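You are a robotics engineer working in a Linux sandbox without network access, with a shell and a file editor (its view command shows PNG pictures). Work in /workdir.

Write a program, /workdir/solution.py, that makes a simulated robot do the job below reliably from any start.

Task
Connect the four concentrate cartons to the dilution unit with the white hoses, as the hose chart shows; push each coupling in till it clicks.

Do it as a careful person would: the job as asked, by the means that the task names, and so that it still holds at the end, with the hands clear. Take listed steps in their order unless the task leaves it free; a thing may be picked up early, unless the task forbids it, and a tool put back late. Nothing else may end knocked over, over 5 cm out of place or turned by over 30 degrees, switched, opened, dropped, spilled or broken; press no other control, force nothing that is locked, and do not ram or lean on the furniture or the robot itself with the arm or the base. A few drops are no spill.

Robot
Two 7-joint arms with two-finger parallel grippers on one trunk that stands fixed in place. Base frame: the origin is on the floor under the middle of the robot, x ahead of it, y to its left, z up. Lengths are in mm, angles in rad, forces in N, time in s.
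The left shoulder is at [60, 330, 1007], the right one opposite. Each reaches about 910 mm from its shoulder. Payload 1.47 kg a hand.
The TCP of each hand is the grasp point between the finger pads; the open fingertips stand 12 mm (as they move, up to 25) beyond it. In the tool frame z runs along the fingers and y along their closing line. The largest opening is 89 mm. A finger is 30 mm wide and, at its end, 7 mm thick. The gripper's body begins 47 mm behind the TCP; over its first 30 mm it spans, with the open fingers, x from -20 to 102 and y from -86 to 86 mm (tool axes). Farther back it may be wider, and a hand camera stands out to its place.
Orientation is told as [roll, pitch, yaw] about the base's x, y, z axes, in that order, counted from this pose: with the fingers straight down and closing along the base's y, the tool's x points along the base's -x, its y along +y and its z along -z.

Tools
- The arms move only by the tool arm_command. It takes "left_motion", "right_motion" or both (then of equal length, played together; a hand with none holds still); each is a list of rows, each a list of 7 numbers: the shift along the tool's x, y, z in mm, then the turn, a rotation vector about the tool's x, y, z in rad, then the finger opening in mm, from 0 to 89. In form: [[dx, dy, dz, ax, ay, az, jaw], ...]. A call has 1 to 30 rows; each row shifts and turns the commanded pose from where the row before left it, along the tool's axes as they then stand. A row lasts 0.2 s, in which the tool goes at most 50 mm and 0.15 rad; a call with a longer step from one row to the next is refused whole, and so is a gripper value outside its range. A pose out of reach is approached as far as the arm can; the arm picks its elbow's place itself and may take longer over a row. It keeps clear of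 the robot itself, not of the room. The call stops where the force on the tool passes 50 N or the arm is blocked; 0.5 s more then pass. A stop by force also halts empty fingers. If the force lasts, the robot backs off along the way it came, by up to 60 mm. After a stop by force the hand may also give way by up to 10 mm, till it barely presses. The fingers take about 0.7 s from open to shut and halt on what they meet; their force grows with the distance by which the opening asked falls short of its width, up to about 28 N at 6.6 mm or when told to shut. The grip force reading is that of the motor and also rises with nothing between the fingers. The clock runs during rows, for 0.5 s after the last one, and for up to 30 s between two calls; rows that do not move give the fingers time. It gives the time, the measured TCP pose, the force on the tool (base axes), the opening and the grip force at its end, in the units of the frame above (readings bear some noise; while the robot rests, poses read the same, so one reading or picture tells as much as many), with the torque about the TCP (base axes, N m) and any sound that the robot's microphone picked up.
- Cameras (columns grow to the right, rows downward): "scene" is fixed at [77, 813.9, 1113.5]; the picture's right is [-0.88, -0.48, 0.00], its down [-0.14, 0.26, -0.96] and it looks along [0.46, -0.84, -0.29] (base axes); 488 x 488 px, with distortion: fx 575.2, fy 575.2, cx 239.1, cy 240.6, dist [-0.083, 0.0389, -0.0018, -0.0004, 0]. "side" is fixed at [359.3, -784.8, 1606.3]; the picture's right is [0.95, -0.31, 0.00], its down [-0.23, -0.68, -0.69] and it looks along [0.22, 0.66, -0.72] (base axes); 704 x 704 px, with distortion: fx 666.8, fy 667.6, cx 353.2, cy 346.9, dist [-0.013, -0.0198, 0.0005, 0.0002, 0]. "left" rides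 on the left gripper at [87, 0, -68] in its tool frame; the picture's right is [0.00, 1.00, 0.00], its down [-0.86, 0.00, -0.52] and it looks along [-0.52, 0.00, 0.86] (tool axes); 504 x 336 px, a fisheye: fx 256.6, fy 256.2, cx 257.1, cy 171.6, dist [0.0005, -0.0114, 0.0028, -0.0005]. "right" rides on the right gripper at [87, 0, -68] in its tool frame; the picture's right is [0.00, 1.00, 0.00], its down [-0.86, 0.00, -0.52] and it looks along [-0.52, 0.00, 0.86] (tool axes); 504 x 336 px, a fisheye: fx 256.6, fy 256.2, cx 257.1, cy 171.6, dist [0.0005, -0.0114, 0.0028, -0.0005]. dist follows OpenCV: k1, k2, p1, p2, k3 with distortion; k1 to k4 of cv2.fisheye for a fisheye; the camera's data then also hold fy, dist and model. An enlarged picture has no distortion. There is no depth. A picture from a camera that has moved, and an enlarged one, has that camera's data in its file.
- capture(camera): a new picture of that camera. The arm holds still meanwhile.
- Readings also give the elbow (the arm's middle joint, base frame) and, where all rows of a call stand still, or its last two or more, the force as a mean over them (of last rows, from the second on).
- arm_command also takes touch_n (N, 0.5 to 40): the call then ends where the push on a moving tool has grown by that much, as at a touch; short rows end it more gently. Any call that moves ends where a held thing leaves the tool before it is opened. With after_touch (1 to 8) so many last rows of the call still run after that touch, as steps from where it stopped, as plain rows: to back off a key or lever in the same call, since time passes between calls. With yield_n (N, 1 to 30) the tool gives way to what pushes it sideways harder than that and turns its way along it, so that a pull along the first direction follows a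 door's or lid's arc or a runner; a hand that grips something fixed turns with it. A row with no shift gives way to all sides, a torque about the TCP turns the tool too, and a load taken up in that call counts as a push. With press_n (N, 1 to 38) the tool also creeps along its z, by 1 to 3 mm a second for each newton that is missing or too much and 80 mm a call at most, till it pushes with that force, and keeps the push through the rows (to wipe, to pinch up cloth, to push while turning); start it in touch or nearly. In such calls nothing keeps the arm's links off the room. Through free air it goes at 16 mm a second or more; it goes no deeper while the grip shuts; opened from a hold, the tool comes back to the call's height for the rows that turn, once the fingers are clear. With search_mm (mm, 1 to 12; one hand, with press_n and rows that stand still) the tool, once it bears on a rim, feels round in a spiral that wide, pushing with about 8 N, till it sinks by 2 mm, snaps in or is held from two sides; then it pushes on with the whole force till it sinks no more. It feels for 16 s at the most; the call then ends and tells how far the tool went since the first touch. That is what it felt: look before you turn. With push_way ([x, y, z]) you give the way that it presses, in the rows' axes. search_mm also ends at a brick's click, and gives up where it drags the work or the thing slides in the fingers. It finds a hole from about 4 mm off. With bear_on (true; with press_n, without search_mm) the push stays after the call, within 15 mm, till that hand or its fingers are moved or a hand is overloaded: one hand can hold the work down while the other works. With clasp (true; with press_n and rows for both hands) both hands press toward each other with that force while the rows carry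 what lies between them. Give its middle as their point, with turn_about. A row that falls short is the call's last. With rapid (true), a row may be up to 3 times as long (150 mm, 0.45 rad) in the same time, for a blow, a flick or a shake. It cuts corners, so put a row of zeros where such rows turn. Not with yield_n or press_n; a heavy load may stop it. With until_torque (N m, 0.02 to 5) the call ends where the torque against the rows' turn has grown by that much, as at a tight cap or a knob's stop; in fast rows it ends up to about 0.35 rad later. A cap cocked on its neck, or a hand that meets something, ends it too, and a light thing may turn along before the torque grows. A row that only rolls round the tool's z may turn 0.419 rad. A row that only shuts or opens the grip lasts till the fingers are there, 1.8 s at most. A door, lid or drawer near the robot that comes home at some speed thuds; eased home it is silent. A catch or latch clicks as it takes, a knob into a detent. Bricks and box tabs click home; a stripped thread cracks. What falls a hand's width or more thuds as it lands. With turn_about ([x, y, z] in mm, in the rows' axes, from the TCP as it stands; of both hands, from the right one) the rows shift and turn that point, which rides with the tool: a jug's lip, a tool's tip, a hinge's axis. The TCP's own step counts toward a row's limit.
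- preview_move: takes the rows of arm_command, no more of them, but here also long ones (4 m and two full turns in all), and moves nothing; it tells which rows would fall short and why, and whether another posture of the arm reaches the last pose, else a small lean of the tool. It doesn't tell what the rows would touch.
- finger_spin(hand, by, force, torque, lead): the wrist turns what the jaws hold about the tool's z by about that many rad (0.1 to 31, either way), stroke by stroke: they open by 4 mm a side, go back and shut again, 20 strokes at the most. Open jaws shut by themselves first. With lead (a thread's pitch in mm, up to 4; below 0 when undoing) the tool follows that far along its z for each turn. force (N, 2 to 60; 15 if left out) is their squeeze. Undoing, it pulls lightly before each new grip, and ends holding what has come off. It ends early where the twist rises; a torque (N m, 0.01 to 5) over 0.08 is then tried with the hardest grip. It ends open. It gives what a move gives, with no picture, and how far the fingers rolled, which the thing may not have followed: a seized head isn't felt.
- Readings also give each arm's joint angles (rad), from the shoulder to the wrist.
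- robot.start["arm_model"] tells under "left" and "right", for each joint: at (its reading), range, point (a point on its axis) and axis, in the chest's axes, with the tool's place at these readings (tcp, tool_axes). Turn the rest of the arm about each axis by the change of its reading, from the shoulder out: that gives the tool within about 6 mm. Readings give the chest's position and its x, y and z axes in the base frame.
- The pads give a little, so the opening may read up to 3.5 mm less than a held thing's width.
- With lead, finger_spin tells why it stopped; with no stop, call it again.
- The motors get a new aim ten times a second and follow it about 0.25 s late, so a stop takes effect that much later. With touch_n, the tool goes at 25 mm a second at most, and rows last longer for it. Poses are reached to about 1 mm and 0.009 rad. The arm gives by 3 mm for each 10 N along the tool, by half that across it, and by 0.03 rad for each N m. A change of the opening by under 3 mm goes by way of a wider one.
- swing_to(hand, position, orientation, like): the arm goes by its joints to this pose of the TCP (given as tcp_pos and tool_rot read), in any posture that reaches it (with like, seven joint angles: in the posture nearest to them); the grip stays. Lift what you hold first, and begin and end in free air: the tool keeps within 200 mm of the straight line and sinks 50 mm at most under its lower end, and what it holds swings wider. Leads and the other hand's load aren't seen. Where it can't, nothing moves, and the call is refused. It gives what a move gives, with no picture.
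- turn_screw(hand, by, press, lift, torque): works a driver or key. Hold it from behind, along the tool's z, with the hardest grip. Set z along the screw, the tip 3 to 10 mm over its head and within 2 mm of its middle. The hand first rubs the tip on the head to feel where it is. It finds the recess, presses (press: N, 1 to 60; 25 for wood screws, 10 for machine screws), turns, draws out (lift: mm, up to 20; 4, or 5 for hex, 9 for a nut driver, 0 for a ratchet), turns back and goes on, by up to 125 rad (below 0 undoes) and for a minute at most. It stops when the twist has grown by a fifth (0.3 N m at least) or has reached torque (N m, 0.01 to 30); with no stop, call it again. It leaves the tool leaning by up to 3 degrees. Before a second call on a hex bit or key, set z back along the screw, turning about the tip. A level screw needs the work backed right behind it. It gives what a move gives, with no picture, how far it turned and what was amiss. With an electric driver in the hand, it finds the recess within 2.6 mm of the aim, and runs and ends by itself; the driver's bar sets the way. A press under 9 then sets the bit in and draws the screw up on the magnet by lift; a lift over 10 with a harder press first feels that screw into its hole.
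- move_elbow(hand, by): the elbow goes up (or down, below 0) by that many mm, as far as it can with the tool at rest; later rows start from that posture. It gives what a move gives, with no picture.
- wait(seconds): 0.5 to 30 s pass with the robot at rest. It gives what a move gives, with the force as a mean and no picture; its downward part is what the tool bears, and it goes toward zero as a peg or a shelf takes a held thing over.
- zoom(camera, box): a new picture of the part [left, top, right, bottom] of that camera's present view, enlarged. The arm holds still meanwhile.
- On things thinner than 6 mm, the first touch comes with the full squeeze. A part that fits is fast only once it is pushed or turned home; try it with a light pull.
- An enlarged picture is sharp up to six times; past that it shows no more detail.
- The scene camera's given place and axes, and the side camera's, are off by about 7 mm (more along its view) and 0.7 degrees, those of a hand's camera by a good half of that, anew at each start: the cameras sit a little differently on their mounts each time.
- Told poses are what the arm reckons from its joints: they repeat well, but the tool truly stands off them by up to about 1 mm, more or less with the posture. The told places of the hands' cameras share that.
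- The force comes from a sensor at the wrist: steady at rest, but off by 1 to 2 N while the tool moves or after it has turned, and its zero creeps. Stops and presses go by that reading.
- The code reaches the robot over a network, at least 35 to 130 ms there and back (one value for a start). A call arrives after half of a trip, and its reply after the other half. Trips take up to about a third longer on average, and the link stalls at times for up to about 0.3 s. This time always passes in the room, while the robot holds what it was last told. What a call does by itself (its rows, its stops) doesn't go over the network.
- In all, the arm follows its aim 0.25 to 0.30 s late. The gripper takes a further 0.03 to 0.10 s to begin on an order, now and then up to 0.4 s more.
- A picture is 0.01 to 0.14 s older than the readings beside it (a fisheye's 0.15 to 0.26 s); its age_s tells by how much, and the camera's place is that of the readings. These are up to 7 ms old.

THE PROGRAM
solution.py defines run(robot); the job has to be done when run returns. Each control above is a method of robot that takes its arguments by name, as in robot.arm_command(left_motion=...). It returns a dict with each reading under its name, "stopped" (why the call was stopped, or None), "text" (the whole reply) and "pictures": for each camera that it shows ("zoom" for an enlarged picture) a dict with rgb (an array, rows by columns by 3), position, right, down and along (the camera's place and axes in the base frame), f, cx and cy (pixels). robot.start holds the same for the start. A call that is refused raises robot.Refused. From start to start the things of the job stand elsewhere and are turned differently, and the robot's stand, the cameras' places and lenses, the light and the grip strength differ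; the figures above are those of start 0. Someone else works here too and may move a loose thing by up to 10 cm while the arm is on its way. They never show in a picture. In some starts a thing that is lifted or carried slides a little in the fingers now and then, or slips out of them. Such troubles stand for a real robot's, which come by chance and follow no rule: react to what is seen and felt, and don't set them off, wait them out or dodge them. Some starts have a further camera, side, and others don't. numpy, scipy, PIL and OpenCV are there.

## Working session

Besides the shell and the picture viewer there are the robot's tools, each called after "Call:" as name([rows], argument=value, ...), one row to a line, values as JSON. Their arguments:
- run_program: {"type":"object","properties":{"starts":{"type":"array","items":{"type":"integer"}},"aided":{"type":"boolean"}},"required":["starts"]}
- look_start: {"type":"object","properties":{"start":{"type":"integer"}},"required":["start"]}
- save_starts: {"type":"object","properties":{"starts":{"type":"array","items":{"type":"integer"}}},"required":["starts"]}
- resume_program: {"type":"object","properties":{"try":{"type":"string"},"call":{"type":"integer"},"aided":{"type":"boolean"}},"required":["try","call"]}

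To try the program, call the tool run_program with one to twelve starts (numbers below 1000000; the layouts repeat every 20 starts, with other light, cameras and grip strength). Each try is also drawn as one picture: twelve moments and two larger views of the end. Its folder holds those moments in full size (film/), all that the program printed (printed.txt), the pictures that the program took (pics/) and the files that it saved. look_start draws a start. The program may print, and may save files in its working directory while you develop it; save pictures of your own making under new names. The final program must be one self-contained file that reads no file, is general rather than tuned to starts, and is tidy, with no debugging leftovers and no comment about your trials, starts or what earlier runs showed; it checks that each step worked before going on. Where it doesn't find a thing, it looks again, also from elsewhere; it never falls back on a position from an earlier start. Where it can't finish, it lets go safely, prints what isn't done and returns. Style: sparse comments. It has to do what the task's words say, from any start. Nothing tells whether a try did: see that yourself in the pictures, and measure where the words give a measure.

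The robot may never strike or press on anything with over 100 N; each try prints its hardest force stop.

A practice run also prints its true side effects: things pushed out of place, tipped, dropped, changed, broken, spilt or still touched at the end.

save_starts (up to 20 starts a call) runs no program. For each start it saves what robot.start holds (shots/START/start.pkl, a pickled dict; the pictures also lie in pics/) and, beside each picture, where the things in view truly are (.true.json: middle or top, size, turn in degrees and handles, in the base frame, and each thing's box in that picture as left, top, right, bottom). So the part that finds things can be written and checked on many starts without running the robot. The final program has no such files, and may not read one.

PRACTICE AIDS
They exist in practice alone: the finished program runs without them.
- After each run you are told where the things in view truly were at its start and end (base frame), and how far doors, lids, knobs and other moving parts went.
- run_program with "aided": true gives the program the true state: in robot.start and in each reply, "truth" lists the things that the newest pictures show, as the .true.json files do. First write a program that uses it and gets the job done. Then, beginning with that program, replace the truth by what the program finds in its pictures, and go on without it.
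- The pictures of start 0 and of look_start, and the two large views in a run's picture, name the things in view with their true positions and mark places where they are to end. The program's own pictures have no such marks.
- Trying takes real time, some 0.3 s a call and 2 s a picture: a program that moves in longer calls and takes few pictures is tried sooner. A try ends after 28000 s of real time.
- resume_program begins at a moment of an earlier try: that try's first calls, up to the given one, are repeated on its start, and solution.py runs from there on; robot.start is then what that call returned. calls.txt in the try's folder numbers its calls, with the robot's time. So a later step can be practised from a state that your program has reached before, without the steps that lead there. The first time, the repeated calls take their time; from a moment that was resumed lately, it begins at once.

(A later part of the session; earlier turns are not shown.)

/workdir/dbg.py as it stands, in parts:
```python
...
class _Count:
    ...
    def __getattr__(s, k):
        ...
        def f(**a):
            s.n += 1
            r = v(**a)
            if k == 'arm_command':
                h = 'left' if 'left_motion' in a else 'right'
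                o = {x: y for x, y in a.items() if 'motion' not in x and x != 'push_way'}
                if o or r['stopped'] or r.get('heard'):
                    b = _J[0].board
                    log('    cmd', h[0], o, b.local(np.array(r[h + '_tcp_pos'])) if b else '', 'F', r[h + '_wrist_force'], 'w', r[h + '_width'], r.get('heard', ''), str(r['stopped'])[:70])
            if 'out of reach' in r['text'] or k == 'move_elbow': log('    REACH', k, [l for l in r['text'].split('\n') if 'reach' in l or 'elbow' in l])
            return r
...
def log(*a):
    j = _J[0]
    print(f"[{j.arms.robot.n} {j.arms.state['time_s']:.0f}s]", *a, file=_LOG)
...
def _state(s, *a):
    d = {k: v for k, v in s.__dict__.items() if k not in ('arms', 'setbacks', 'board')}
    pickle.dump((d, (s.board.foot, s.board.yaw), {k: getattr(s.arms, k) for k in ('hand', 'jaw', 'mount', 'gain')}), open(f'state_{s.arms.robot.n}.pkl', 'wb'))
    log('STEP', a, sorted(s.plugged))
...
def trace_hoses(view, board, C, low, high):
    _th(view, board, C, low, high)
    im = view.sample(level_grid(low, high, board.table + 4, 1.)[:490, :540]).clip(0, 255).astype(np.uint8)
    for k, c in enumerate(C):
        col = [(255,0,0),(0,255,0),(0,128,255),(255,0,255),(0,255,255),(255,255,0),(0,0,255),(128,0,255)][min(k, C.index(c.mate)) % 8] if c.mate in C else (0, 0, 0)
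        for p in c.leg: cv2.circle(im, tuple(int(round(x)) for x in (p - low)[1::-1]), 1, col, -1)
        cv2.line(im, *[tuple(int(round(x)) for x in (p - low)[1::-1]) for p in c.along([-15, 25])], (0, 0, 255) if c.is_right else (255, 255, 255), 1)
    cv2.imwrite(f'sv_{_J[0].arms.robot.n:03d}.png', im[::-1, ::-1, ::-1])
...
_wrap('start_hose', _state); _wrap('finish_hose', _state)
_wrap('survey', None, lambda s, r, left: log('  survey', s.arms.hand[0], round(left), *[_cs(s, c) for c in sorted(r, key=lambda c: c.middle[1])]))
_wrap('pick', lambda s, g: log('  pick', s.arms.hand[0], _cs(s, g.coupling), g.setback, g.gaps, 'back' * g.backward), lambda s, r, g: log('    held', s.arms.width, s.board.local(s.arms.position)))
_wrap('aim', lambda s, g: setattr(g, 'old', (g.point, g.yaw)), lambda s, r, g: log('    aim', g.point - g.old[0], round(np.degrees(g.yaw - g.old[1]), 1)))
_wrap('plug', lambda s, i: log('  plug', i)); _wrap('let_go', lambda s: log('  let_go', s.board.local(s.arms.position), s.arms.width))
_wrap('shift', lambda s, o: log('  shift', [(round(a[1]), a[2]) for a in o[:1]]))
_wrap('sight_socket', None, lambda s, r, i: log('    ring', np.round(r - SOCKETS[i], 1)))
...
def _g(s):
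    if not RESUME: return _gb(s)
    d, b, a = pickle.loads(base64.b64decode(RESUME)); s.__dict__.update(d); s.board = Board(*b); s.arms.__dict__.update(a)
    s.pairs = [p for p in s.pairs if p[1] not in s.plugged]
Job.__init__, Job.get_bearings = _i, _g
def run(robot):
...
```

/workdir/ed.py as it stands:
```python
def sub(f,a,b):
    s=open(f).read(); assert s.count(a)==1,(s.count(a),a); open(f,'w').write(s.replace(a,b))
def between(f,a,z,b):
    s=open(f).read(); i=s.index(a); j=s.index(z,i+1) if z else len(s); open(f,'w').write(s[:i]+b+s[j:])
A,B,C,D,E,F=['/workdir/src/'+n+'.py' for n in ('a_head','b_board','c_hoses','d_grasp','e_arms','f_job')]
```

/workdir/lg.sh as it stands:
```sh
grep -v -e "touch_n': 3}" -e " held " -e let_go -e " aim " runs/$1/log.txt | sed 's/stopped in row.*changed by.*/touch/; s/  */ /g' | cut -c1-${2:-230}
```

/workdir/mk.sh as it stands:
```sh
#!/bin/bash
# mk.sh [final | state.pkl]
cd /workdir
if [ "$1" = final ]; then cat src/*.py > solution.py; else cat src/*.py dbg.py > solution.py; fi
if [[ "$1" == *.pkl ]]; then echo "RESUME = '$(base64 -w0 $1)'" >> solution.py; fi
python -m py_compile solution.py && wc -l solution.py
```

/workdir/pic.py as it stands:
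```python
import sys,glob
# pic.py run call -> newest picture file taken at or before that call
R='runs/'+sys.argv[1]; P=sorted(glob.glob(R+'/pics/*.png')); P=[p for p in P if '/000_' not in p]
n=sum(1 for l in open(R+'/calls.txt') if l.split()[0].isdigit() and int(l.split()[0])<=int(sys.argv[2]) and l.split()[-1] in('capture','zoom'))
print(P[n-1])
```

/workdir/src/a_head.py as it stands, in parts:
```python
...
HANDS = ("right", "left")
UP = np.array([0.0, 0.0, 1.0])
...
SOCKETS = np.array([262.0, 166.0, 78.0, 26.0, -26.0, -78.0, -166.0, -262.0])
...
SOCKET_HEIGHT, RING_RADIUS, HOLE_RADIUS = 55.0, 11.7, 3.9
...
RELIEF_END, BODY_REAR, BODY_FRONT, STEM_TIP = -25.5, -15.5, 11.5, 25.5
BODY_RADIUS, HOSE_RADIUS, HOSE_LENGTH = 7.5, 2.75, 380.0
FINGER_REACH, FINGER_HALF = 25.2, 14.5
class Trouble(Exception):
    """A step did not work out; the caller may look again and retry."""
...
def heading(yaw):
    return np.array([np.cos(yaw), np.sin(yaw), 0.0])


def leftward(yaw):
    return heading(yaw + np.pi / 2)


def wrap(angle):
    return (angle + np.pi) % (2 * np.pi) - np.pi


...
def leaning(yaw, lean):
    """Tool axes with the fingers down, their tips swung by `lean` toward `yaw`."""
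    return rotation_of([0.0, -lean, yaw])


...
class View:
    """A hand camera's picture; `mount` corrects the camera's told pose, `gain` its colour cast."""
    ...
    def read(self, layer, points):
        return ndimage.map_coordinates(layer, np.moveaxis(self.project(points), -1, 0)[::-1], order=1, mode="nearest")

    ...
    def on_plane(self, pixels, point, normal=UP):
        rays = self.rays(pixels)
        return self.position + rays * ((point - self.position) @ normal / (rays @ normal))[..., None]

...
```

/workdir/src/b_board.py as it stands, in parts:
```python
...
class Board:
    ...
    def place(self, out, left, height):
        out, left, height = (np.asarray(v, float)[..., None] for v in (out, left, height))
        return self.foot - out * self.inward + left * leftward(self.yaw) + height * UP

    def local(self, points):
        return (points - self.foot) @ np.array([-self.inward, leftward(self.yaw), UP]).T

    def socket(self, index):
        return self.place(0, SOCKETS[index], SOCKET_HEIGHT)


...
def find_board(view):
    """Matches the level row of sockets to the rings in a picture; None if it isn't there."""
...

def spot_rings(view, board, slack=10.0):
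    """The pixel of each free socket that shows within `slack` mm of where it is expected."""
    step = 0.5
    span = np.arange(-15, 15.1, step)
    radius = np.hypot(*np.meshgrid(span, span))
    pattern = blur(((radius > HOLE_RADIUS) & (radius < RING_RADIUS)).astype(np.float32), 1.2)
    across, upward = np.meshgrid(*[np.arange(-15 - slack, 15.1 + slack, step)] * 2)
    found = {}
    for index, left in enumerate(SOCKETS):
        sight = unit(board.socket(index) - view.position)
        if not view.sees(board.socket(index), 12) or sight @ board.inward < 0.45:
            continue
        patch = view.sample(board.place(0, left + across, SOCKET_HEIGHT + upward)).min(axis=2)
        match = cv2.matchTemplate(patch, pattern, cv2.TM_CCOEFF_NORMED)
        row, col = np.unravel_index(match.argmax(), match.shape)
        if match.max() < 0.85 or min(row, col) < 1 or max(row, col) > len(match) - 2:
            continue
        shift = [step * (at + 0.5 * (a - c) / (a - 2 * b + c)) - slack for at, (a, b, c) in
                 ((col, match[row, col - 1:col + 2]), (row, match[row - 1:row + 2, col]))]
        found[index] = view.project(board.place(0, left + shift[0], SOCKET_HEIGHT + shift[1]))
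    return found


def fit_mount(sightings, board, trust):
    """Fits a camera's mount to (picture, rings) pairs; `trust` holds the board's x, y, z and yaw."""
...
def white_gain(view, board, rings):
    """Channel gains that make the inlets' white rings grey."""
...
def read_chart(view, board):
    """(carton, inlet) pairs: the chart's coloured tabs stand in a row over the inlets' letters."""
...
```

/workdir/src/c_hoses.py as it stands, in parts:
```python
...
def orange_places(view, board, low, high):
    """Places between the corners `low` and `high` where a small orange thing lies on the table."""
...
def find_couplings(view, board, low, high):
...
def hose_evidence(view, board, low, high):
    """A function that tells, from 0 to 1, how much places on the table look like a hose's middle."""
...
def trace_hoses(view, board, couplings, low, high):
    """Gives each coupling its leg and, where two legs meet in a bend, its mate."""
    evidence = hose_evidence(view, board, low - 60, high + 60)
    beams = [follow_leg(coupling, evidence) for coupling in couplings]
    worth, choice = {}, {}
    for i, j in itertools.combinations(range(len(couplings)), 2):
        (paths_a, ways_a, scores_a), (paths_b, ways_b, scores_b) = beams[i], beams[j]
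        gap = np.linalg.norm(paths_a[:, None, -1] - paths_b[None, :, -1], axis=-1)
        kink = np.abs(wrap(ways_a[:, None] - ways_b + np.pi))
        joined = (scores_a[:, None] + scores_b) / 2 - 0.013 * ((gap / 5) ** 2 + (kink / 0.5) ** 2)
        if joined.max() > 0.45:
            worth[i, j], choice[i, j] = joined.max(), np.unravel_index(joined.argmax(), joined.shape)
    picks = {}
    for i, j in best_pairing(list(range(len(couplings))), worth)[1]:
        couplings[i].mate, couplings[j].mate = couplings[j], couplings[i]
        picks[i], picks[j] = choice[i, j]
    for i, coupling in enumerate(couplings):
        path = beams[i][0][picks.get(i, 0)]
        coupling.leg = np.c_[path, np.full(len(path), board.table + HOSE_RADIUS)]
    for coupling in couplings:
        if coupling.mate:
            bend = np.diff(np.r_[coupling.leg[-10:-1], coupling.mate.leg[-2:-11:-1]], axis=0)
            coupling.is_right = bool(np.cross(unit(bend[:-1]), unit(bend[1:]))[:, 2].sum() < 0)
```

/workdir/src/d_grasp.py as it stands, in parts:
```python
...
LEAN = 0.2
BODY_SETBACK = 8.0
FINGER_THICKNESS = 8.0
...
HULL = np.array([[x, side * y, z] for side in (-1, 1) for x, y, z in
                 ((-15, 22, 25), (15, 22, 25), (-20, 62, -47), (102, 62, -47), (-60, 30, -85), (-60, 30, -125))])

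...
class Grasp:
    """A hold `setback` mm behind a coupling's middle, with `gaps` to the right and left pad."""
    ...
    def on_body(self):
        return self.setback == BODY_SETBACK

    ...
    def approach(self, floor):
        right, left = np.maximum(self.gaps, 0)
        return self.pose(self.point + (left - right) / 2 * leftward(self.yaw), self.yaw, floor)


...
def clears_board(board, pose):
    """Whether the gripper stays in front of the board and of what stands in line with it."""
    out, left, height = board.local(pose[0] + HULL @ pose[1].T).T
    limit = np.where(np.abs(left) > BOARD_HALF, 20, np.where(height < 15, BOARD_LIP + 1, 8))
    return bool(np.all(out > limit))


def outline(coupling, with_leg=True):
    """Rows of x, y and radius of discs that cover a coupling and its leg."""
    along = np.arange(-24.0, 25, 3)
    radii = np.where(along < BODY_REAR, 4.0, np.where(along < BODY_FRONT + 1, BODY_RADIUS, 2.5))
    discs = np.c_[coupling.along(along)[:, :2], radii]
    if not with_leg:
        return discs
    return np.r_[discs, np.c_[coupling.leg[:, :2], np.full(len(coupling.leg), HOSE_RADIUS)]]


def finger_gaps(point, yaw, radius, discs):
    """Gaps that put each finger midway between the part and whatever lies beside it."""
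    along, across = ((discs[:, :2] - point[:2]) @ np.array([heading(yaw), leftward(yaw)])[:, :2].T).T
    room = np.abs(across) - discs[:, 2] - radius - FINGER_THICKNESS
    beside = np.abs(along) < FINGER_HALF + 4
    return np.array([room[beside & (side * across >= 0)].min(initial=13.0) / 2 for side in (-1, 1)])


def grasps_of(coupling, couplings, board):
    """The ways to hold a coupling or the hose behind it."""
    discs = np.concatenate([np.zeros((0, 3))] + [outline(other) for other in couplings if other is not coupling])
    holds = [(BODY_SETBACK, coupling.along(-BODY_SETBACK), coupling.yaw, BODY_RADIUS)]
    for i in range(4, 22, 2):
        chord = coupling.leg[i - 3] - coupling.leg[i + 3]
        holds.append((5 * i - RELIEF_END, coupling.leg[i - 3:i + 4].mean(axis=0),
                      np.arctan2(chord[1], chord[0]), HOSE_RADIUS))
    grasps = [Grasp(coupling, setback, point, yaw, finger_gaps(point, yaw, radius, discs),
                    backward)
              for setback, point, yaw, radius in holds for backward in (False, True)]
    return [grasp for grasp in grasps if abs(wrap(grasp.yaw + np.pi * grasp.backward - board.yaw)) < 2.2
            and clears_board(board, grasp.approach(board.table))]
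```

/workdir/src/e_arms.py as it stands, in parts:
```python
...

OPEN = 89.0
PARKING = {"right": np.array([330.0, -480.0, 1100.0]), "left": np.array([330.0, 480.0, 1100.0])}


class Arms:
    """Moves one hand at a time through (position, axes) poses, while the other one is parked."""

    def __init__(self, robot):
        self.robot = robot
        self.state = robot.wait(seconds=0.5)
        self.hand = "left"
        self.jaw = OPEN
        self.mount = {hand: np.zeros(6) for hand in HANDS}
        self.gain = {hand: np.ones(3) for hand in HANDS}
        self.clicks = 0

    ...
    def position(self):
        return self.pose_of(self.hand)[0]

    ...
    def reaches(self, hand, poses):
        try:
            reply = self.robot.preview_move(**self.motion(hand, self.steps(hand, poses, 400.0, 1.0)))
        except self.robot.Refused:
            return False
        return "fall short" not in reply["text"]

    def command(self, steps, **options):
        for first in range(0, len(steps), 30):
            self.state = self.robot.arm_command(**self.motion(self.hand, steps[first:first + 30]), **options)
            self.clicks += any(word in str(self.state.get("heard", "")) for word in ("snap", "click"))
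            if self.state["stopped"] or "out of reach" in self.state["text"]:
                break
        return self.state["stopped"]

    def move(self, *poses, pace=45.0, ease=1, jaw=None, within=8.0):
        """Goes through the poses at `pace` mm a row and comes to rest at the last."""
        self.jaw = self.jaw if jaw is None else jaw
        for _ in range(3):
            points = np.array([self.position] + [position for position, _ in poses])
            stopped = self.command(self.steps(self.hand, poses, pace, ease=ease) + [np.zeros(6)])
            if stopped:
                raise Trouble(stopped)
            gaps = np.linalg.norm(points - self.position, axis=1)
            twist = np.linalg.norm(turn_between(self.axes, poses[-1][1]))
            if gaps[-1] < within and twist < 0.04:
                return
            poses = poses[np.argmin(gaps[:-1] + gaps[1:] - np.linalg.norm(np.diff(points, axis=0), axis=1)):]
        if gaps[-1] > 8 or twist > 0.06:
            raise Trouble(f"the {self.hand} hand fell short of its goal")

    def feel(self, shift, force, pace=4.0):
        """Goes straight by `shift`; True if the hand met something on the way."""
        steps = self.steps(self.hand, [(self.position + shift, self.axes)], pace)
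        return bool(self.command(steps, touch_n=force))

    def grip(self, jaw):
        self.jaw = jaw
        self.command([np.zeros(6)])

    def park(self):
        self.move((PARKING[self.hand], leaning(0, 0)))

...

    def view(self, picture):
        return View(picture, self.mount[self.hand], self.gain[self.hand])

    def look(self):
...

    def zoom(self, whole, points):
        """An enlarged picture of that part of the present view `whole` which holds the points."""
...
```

View /workdir/v/m.png

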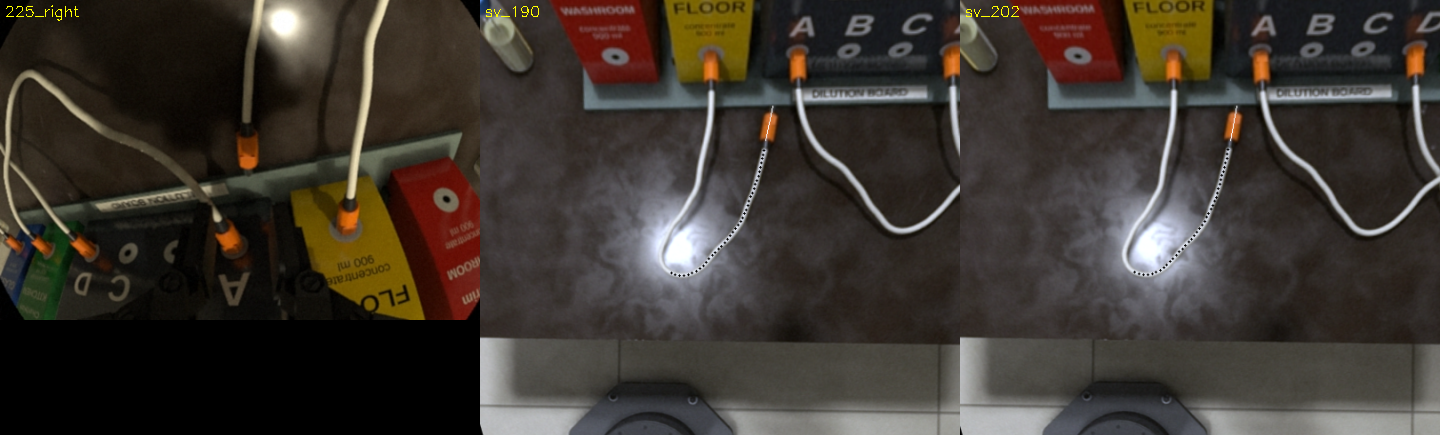

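```bash
cd /workdir && python - <<'X'
from ed import *
# arms
between(E,'    def park(','    def view(','''    def straighten(self):
        """In free air, swings the elbow back from wherever a joint's limit has pushed it."""
        first, second, third, fourth, _, sixth, seventh = self.state[self.hand + "_joint angles"]
        if abs(third) > 0.35:
            like = [float(wrap(first + third)), float(second * np.cos(third)), 0.0, fourth, 0.0, sixth, seventh]
            with suppress(self.robot.Refused):
                self.state = self.robot.swing_to(hand=self.hand, position=self.position.tolist(), like=like,
                                                 orientation=list(self.state[self.hand + "_tool_rot"]))

    def park(self):
        side = 1 if self.hand == "left" else -1
        self.move((np.array([340.0, side * 470, 1100.0]), leaning(side * 0.65, 0)))
        self.straighten()

    def use(self, hand):
        if hand != self.hand:
            self.park()
            self.hand = hand

''')
between(E,'PARKING = ','\n\n\nclass Arms','')
sub(E,'OPEN = 89.0\n\n\n\nclass','OPEN = 89.0\n\n\nclass')
# rings
sub(B,'def spot_rings(view, board, slack=10.0):','def spot_rings(view, board, slack, likeness=0.85):')
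sub(B,'match.max() < 0.85','match.max() < likeness')
# sides
between(C,'            bend = np.diff',None,'''            forward = (coupling.middle + coupling.mate.middle) / 2 - coupling.leg[-1]
            coupling.is_right = bool(np.cross(forward, coupling.middle - coupling.mate.middle)[2] < 0)


''')
# grasps
sub(D,'BODY_SETBACK = 8.0','BODY_SETBACKS = (8.0, 13.0)')
sub(D,'self.setback == BODY_SETBACK','self.setback in BODY_SETBACKS')
sub(D,'(-60, 30, -85), (-60, 30, -125)','(-60, 18, -85), (-60, 18, -125)')
sub(D,'BOARD_LIP + 1, 8))','BOARD_LIP + 1, 6))')
between(D,'def outline(','def finger_gaps(','''def outline(coupling):
    """Rows of x, y and radius of discs that cover a coupling and its leg."""
    along = np.arange(-24.0, 25, 3)
    radii = np.where(along < BODY_REAR, 4.0, np.where(along < BODY_FRONT + 1, BODY_RADIUS, 2.5))
    return np.r_[np.c_[coupling.along(along)[:, :2], radii],
                 np.c_[coupling.leg[:, :2], np.full(len(coupling.leg), HOSE_RADIUS)]]


def plugged_outline(board, index, other):
    """Discs that cover a hose on its way from one socket toward the other."""
    out = np.arange(0.0, 135, 4)
    left = SOCKETS[index] + (SOCKETS[other] - SOCKETS[index]) * np.interp(out, (40, 65, 100, 150), (0, 0.02, 0.12, 0.3))
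    return np.c_[board.place(out, left, 0)[:, :2], np.where(out < 30, BODY_RADIUS, 4.0)]


''')
between(D,'def grasps_of(',None,'''def grasps_of(coupling, discs, board):
    """The ways to hold a coupling, or the hose behind it, among the things that `discs` cover."""
    holds = [(setback, coupling.along(-setback), coupling.yaw, BODY_RADIUS) for setback in BODY_SETBACKS]
    for i in range(4, 32 if board.local(coupling.middle)[0] < 20 else 22, 2):
        chord = coupling.leg[i - 3] - coupling.leg[i + 3]
        holds.append((5 * i - RELIEF_END, coupling.leg[i - 3:i + 4].mean(axis=0),
                      np.arctan2(chord[1], chord[0]), HOSE_RADIUS))
    grasps = [Grasp(coupling, setback, point, yaw, finger_gaps(point, yaw, radius, discs), backward)
              for setback, point, yaw, radius in holds for backward in (False, True)]
    return [grasp for grasp in grasps if abs(wrap(grasp.yaw + np.pi * grasp.backward - board.yaw)) < 2.2
            and clears_board(board, grasp.approach(board.table))]


''')
X
cat > src/f_job.py <<'E'
# ---------------------------------------------------------------- the job

WAIT_OUT, WAIT_ASIDE = 85.0, 42.0
DRAG_LIFT, FREE_LIFT, HOVER = 14.0, 355.0, 75.0
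# Where the camera hand stands for a survey: out from the board, to the side, over the table.
SURVEY_STANDS = ((205, 0, 420), (170, 140, 260), (170, -140, 260), (130, 0, 200))


def corners(middle, half):
    return middle + half * np.array([[-1, -1, 0], [-1, 1, 0], [1, -1, 0], [1, 1, 0]])


def touches(coupling, other):
    """Whether the hose of `coupling` meets the coupling `other` or its leg."""
    hose = np.concatenate([outline(end)[:, :2] for end in (coupling, coupling.mate) if end])
    return cKDTree(hose).query(outline(other)[:, :2])[0].min() < 5


class Job:
    """Lays one hose after the other before its left socket, then plugs in its two ends."""

    def __init__(self, robot):
        self.arms = Arms(robot)
        self.mishaps = (Trouble, robot.Refused)
        self.board = None
        self.pairs = []
        self.plugged = set()
        self.focus = None
        self.others = []
        self.waiting = None
        self.missed = []

    def left_of(self, coupling):
        return self.board.local(coupling.middle)[1]

    # Getting the bearings

    def search_board(self):
        self.arms.use("right")
        for y, yaw, lean in ((-230, 0, 0.5), (-230, 0, 0.2), (0, 0.3, 0.5), (-400, -0.4, 0.5), (50, 0.8, 0.4)):
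            self.arms.move((np.array([360.0, y, 1080.0]), leaning(yaw, lean)), jaw=OPEN)
            self.board = find_board(self.arms.look())
            if self.board:
                return
        raise Trouble("the sockets are nowhere to be seen")

    def look_from(self, out, left, height, yaw, lean):
        pose = self.board.place(out, left, height), leaning(self.board.yaw + yaw, lean)
        self.arms.move(pose, jaw=OPEN, within=np.inf)
        if height > 300:
            self.arms.straighten()
        return self.arms.look()

    def calibrate(self, left, yaw, trust):
        """Finds the working hand's camera mount and colour cast from views of the sockets."""
        arms, sightings = self.arms, []
        for out, aside, height, turn, lean in ((130, 70, 140, -0.5, 0.4), (85, 0, 130, 0, 0.2),
                                               (130, -70, 140, 0.5, 0.4), (210, 0, 320, 0, 0.65)):
            view = self.look_from(out, left + aside, height, yaw + turn, lean)
            sightings.append((view.picture, spot_rings(view, self.board, 22)))
        if sum(len(rings) >= 3 for _, rings in sightings) < 3:
            raise Trouble("too few sockets show to measure the board")
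        arms.mount[arms.hand], board, error = fit_mount(sightings, self.board, trust)
        if error > 1.5:
            raise Trouble("the views of the board disagree")
        picture, rings = max(sightings[:3], key=lambda sighting: len(sighting[1]))
        arms.gain[arms.hand] = white_gain(View(picture, arms.mount[arms.hand]), board, rings)
        return board

    def touch_table(self):
        arms, board = self.arms, self.board
        arms.move((board.place(110, 60, FINGER_REACH + 25), leaning(board.yaw - 0.3, 0)), jaw=20)
        if not arms.feel(-50 * UP, 3, pace=3):
            raise Trouble("the table is not where it seems")
        board.foot[2] = arms.position[2] - FINGER_REACH
        self.rise()

    def get_bearings(self):
        self.search_board()
        self.touch_table()
        self.board = self.calibrate(60, -0.2, [0, 0, 3, 0])
        for stand in ((210, 0, 320, 0, 0.7), (160, 60, 290, -0.1, 0.8), (200, -60, 380, 0, 0.6)):
            chart = read_chart(self.look_from(*stand), self.board)
            if chart:
                break
        else:
            raise Trouble("the hose chart cannot be read")
        self.pairs = sorted((tuple(sorted(pair)) for pair in chart), reverse=True)
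        self.arms.use("left")
        self.calibrate(250, -0.35, [0.5, 0.5, 0.5, 200])

    # Finding hoses and holds

    def survey(self, left, stand=SURVEY_STANDS[0]):
        """The loose couplings, with their legs, on the stretch of table round `left`."""
        arms, board = self.arms, self.board
        out, aside, height = stand
        y = board.place(out, left, 0)[1]
        arms.use("left" if y + aside + (90 if arms.hand == "left" else -90) > 0 else "right")
        whole = self.look_from(out, left + aside + np.clip(y, -300, 300) - y, height, 0, -0.1)
        region = corners(board.place(155, left, 0), np.array([245, 270, 0]))
        wide = arms.zoom(whole, region)
        places = orange_places(wide, board, region[0], region[-1])
        if not len(places):
            return []
        low, high = places.min(axis=0) - 45, places.max(axis=0) + 45
        near = arms.zoom(whole, corners((low + high) / 2, np.maximum((high - low) / 2, 150)))
        couplings = find_couplings(near, board, low, high)
        trace_hoses(wide, board, couplings, region[0], region[-1])
        return couplings

    def find_loose(self):
        stretches = [self.focus] * (self.focus is not None) + [440, 60, -320]
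        for stand, left in itertools.product(SURVEY_STANDS[:3], stretches):
            couplings = self.survey(left, stand)
            if couplings:
                return couplings
        raise Trouble("no loose hose is in sight")

    def grasps(self, ends, couplings):
        """The holds on any of `ends`, the best first."""
        fixed = [plugged_outline(self.board, a, b if b in self.plugged else a)
                 for pair in self.pairs for a, b in (pair, pair[::-1]) if a in self.plugged]
        grasps = []
        for end in ends:
            discs = fixed + [outline(other) for other in couplings if other is not end]
            grasps += grasps_of(end, np.concatenate([np.zeros((0, 3))] + discs), self.board)
        return sorted(grasps, key=self.drawback)

    def drawback(self, grasp):
        """How much worse than a free hold on the coupling's body a grasp is."""
        misses = sum(np.linalg.norm(grasp.point[:2] - point[:2]) < 25 for point in self.missed)
        return (25 * max(3 - grasp.gaps.min(), 0) + 25 * (not grasp.on_body) + 0.2 * grasp.setback
                + 60 * grasp.backward + 45 * misses)

    def plugging_grasp(self, coupling, couplings):
        """The hold with which the right hand can plug a coupling in as it lies, or None."""
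        for grasp in self.grasps([coupling], couplings):
            if grasp.on_body and not grasp.backward and self.drawback(grasp) < 60:
                self.arms.use("right")
                if self.arms.reaches("right", [grasp.approach(self.board.table + z) for z in (HOVER, 0)]):
                    return grasp
        return None

    # Handling

    def rise(self):
        arms = self.arms
        for height, jaw in ((25, arms.jaw), (HOVER + 15, max(arms.jaw, 36))):
            lift = self.board.table + FINGER_REACH + height - arms.position[2]
            if lift > 0:
                arms.move((arms.position + lift * UP, arms.axes), pace=20, jaw=jaw)

    def aim(self, grasp):
        """Corrects a grasp by a picture from just above it."""
        view = self.arms.look()
        low, high = grasp.point - 45, grasp.point + 45
        if grasp.on_body:
            for seen in find_couplings(view, self.board, low, high):
                if np.linalg.norm(seen.middle - grasp.coupling.middle) < 10 and abs(wrap(seen.yaw - grasp.yaw)) < 0.3:
                    grasp.point, grasp.yaw = seen.along(-grasp.setback), seen.yaw
                    return
        else:
            shifts = np.arange(-6, 6.1, 0.5)[:, None] * leftward(grasp.yaw)
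            lines = grasp.point + shifts[:, None] + np.arange(-14, 15, 2)[:, None] * heading(grasp.yaw)
            fits = hose_evidence(view, self.board, low, high)(lines[..., :2].reshape(-1, 2), grasp.yaw)
            fits = ndimage.gaussian_filter1d(fits.reshape(len(shifts), -1).mean(axis=1), 2)
            if fits.max() > 0.5:
                grasp.point = grasp.point + shifts[fits.argmax()]
                return
        raise Trouble("the hose is not where it was")

    def pick(self, grasp):
        arms, table = self.arms, self.board.table
        self.missed.append(grasp.point)
        arms.move(grasp.approach(table + HOVER), jaw=grasp.opening)
        self.aim(grasp)
        arms.move(grasp.approach(table + 66), grasp.approach(table + 26), pace=15, within=1.0)
        arms.feel(-32 * UP, 3)
        if abs(arms.position[2] - grasp.approach(table)[0][2]) > 3.5:
            raise Trouble("the fingers did not get down to the table")
        arms.move((arms.position + (1.2 if grasp.on_body else 0.6) * UP, arms.axes))
        arms.grip(0)
        if not -3.5 < arms.width - grasp.width < 1.5:
            arms.grip(grasp.opening)
            raise Trouble("the fingers did not close on the part alone")
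        self.missed.clear()

    def let_go(self):
        """Lays down whatever is held, in front of the board, and lifts the hand."""
        arms, board = self.arms, self.board
        if arms.holding:
            out, left, height = board.local(arms.position)
            with suppress(Trouble):
                if height > FINGER_REACH + 25:
                    arms.move(*[(board.place(max(out, 75), left, z), arms.axes) for z in (height, FINGER_REACH + 25)],
                              pace=20)
                arms.feel((FINGER_REACH + 4 - board.local(arms.position)[2]) * UP, 3)
        if arms.jaw == 0:
            arms.grip(arms.width + 14)
        self.rise()

    def carry_path(self, grasp, left, lift, out):
        """Poses that lay a held hose down with its coupling at (`out`, `left`), facing the board."""
        board = self.board
        yaw = board.yaw + (np.copysign(1.2, wrap(grasp.yaw - board.yaw)) if grasp.backward else 0.12)
        now, end = board.local(grasp.point)[1], out + grasp.setback + 60 * grasp.backward
        if grasp.setback > 130:
            stops = [(end, now, DRAG_LIFT)]
        elif lift == DRAG_LIFT:
            stops = [(end + 30, now, lift), (end + 30, left - 12, lift), (end, left, lift)]
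        else:
            # The free end hangs well inside the table's edge and is drawn flat as it lands.
            hang = max(out - 40 * (not grasp.coupling.mate), grasp.setback + 10)
            landing = min(left + 70 * bool(grasp.coupling.is_right), max(now, left))
            stops = [(hang, now, lift), (hang, landing, lift), (hang + 45, landing, lift / 2),
                     (end + 30, landing, DRAG_LIFT), (end, left, DRAG_LIFT)]
        return ([grasp.approach(board.table + min(lift, 40))]
                + [grasp.pose(board.place(*stop[:2], 0), yaw, board.table + stop[2]) for stop in stops])

    def shift(self, options, out=WAIT_OUT):
        """Carries out the first (grasp, left, lift) that a hand reaches, or a part of its way."""
        arms, board = self.arms, self.board
        for grasp, goal, lift in options[:16]:
            now = board.local(grasp.point)[1]
            for hand in HANDS if grasp.point[1] < 220 else HANDS[::-1]:
                arms.use(hand)
                down = [grasp.approach(board.table + z) for z in (HOVER, 0)]
                if not arms.reaches(hand, down):
                    continue
                for left in np.linspace(goal, now, int(abs(goal - now) / 60) + 1, endpoint=False):
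                    if arms.reaches(hand, down + self.carry_path(grasp, left, lift, out)):
                        self.pick(grasp)
                        try:
                            arms.move(*self.carry_path(grasp, left, lift, out), pace=30, ease=6)
                        finally:
                            self.focus = board.local(arms.position)[1] + 90
                        self.let_go()
                        return
        raise Trouble("no hand can take hold of the hose")

    def sight_socket(self, index):
        """Where along the board a socket shows from close by."""
        view = self.arms.look()
        rings = spot_rings(view, self.board, 6, likeness=0.7)
        if index not in rings:
            return SOCKETS[index]
        return self.board.local(view.on_plane(rings[index], self.board.foot, self.board.inward))[1]

    def push_home(self):
        """Pushes the held coupling in, feeling for the hole if need be; True once it is latched."""
        arms, inward = self.arms, self.board.inward
        clicks = arms.clicks
        arms.feel(38 * inward, 17)
        for force, radius in ((18, 7), (25, 11)):
            if arms.clicks == clicks and arms.holding:
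                arms.command([np.zeros(6)] * 3, press_n=force, search_mm=radius, push_way=(inward @ arms.axes).tolist())
        return arms.clicks > clicks or (arms.feel(-18 * inward, 4, pace=2) and arms.holding)

    def plug(self, grasp, index):
        """Picks a coupling up, carries it over the plugged ones and pushes it into its socket."""
        arms, board = self.arms, self.board
        self.pick(grasp)
        axes = leaning(board.yaw, LEAN)
        out, left, height = board.local(arms.position)
        level, front = height - BODY_RADIUS + SOCKET_HEIGHT, STEM_TIP + grasp.setback + 12.5
        aside = SOCKETS[index] + np.copysign(80, left + 40 - SOCKETS[index])
        arms.move((board.place(max(out, front + 30), left, level + 25), arms.axes),
                  (board.place(front + 30, aside, level + 25), axes), pace=22)
        left = self.sight_socket(index)
        arms.move(*[(board.place(front + back, left, level + up), axes) for back, up in ((25, 25), (14, 0), (0, 0))],
                  pace=20, within=0.7)
        if not self.push_home():
            raise Trouble("the coupling did not click")
        self.plugged.add(index)
        arms.grip(28)
        arms.move((arms.position - 8 * board.inward, axes), (board.place(front + 5, left, level + 45), axes), pace=20)

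    # Steps of the job

    def lift_for(self, end, couplings, goal):
        """A hose is dragged if it can trail freely behind the held end, else it is lifted clear."""
        if not end.is_right or (self.left_of(end) < goal and self.left_of(end.mate) < goal + 35):
            return FREE_LIFT
        others = [other for other in couplings if other not in (end, end.mate)]
        hindered = any(touches(end, other) or goal < self.left_of(other) < self.left_of(end) for other in others)
        return FREE_LIFT if hindered else DRAG_LIFT

    def bring_hose(self, couplings, spot):
        """Moves the handiest hose so that its right end lies at `spot`."""
        def cost(grasp):
            end = grasp.coupling
            way = abs(np.mean([self.left_of(part) for part in (end, end.mate) if part]) - spot)
            return self.drawback(grasp) + way + 45 * (not end.is_right) + 40 * (not end.mate)

        lifts = {end: self.lift_for(end, couplings, spot) for end in couplings}
        self.shift([(grasp, spot + 100 * (not grasp.coupling.is_right), lifts[grasp.coupling])
                    for grasp in sorted(self.grasps(couplings, couplings), key=cost)])

    def start_hose(self, index):
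        """Plugs in a hose's left end if the hose lies ready and alone, else works toward that."""
        couplings, spot = self.find_loose(), SOCKETS[index] - WAIT_ASIDE
        right = next((end for end in couplings if end.is_right and -25 < self.left_of(end) - spot < 20
                      and 45 < self.board.local(end.middle)[0] < 160 and abs(wrap(end.yaw - self.board.yaw)) < 0.7), None)
        if not right:
            self.bring_hose(couplings, spot)
            return
        others = [other for other in couplings if other not in (right, right.mate)]
        strays = [other for other in others if touches(right, other) or self.left_of(other) < spot + 110]
        if strays:
            self.shift([(grasp, max(spot + 280, 290), FREE_LIFT) for grasp in self.grasps(strays, couplings)])
        elif grasp := self.plugging_grasp(right.mate, couplings):
            self.waiting, self.others = right.middle, [other.middle for other in others]
            self.plug(grasp, index)
        else:
            self.shift([(grasp, spot + 110, DRAG_LIFT) for grasp in self.grasps([right.mate], couplings)])
        self.focus = spot + 90

    def find_free_end(self, index):
        """The loose end of the hose that is plugged into a socket, and all couplings round it."""
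        for stand in SURVEY_STANDS:
            couplings = self.survey(self.board.local(self.waiting)[1] + 20, stand)
            ends = [end for end in couplings if not end.mate
                    and np.linalg.norm(end.middle - self.board.socket(index)) < 0.8 * HOSE_LENGTH
                    and self.left_of(end) < SOCKETS[index] + 70
                    and all(np.linalg.norm(end.middle - other) > 15 for other in self.others)]
            if ends:
                return min(ends, key=lambda end: np.linalg.norm(end.middle - self.waiting)), couplings
        raise Trouble("the hose's free end does not show")

    def finish_hose(self, first, second):
        """Plugs in the free end of the hose in socket `first`, or moves it to where that can be done."""
        end, couplings = self.find_free_end(first)
        if grasp := self.plugging_grasp(end, couplings):
            self.plug(grasp, second)
        else:
            self.shift([(grasp, SOCKETS[first] - WAIT_ASIDE, DRAG_LIFT) for grasp in self.grasps([end], couplings)], 62)

    def connect(self, first, second):
        for _ in range(20):
            try:
                if first in self.plugged:
                    self.finish_hose(first, second)
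                else:
                    self.start_hose(first)
            except self.mishaps as mishap:
                print("Trying again:", mishap)
                self.let_go()
            if second in self.plugged:
                self.focus = min([self.board.local(other)[1] + 170 for other in self.others] + [440])
                return
        raise Trouble("a hose could not be connected")


def run(robot):
    job = Job(robot)
    try:
        job.get_bearings()
        for first, second in job.pairs:
            job.connect(first, second)
    except job.mishaps as mishap:
        print("Giving up:", mishap)
    with suppress(*job.mishaps):
        if job.board:
            job.let_go()
        job.arms.park()
E
python - <<'X'
from ed import *
sub(E,'if gaps[-1] < within and twist < 0.04:','if gaps[-1] < within and twist < 0.03 + within / 500:')
sub('dbg.py',"lambda s, r, left: log('  survey'","lambda s, r, left, *a: log('  survey'")
sub('dbg.py',"lambda s, i: log('  plug', i)","lambda s, g, i: log('  plug', i)")
sub('dbg.py',"lambda s, o: log('  shift'","lambda s, o, *a: log('  shift'")
sub('dbg.py',"'setbacks'","'mishaps'")
sub('dbg.py',"    s.pairs = [p for p in s.pairs if p[1] not in s.plugged]\n","_cn = Job.connect\nJob.connect = lambda s, a, b: b in s.plugged or _cn(s, a, b)\n_print = print\ndef print(*a, **k):\n    if a[0] != 'Trying again:': _print(*a, **k)\n")
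sub('dbg.py',"if 'reach' in l or 'elbow' in l])","if 'reach' in l][0][-95:])")
X
cat > sm.py <<'E'
import sys,glob,re
for d in sorted(glob.glob(f'runs/{int(sys.argv[1]):03d}_*'),key=lambda d:int(d.split('start')[1])):
    L=open(d+'/log.txt').read().split('\n'); o=[]
    for l in L:
        n=l[1:].split(' ')[0]
        if ' shift ' in l and '!!' not in l: o.append('H' if '355' in l else 'd')
        elif ' pick ' in l and '!!' not in l: o[-1]+=(l.split('pick ')[1][0] if o[-1] in 'Hd' else '')+('t' if float(l.split(') ')[1].split()[0])>20 else '')+('b' if 'back' in l else '')
        elif ' plug ' in l and '!!' not in l: o.append('P'+l[-1])
        elif 'press_n' in l: o[-1]+='s'
        elif 'REACH' in l: o.append('REACH@'+n)
        elif '!!' in l: o.append('!'+('slip' if 'left the tool' in l else l.split('(',1)[1][5:34])+'@'+n)
        if 'thud' in l: o.append('thud@'+n)
    print(d.split('_')[1],L[-2].split(']')[0][1:],'snaps',sum(' snap ' in l for l in L),'|',' '.join(o))
E
./mk.sh
```

```text
1114 solution.py
```

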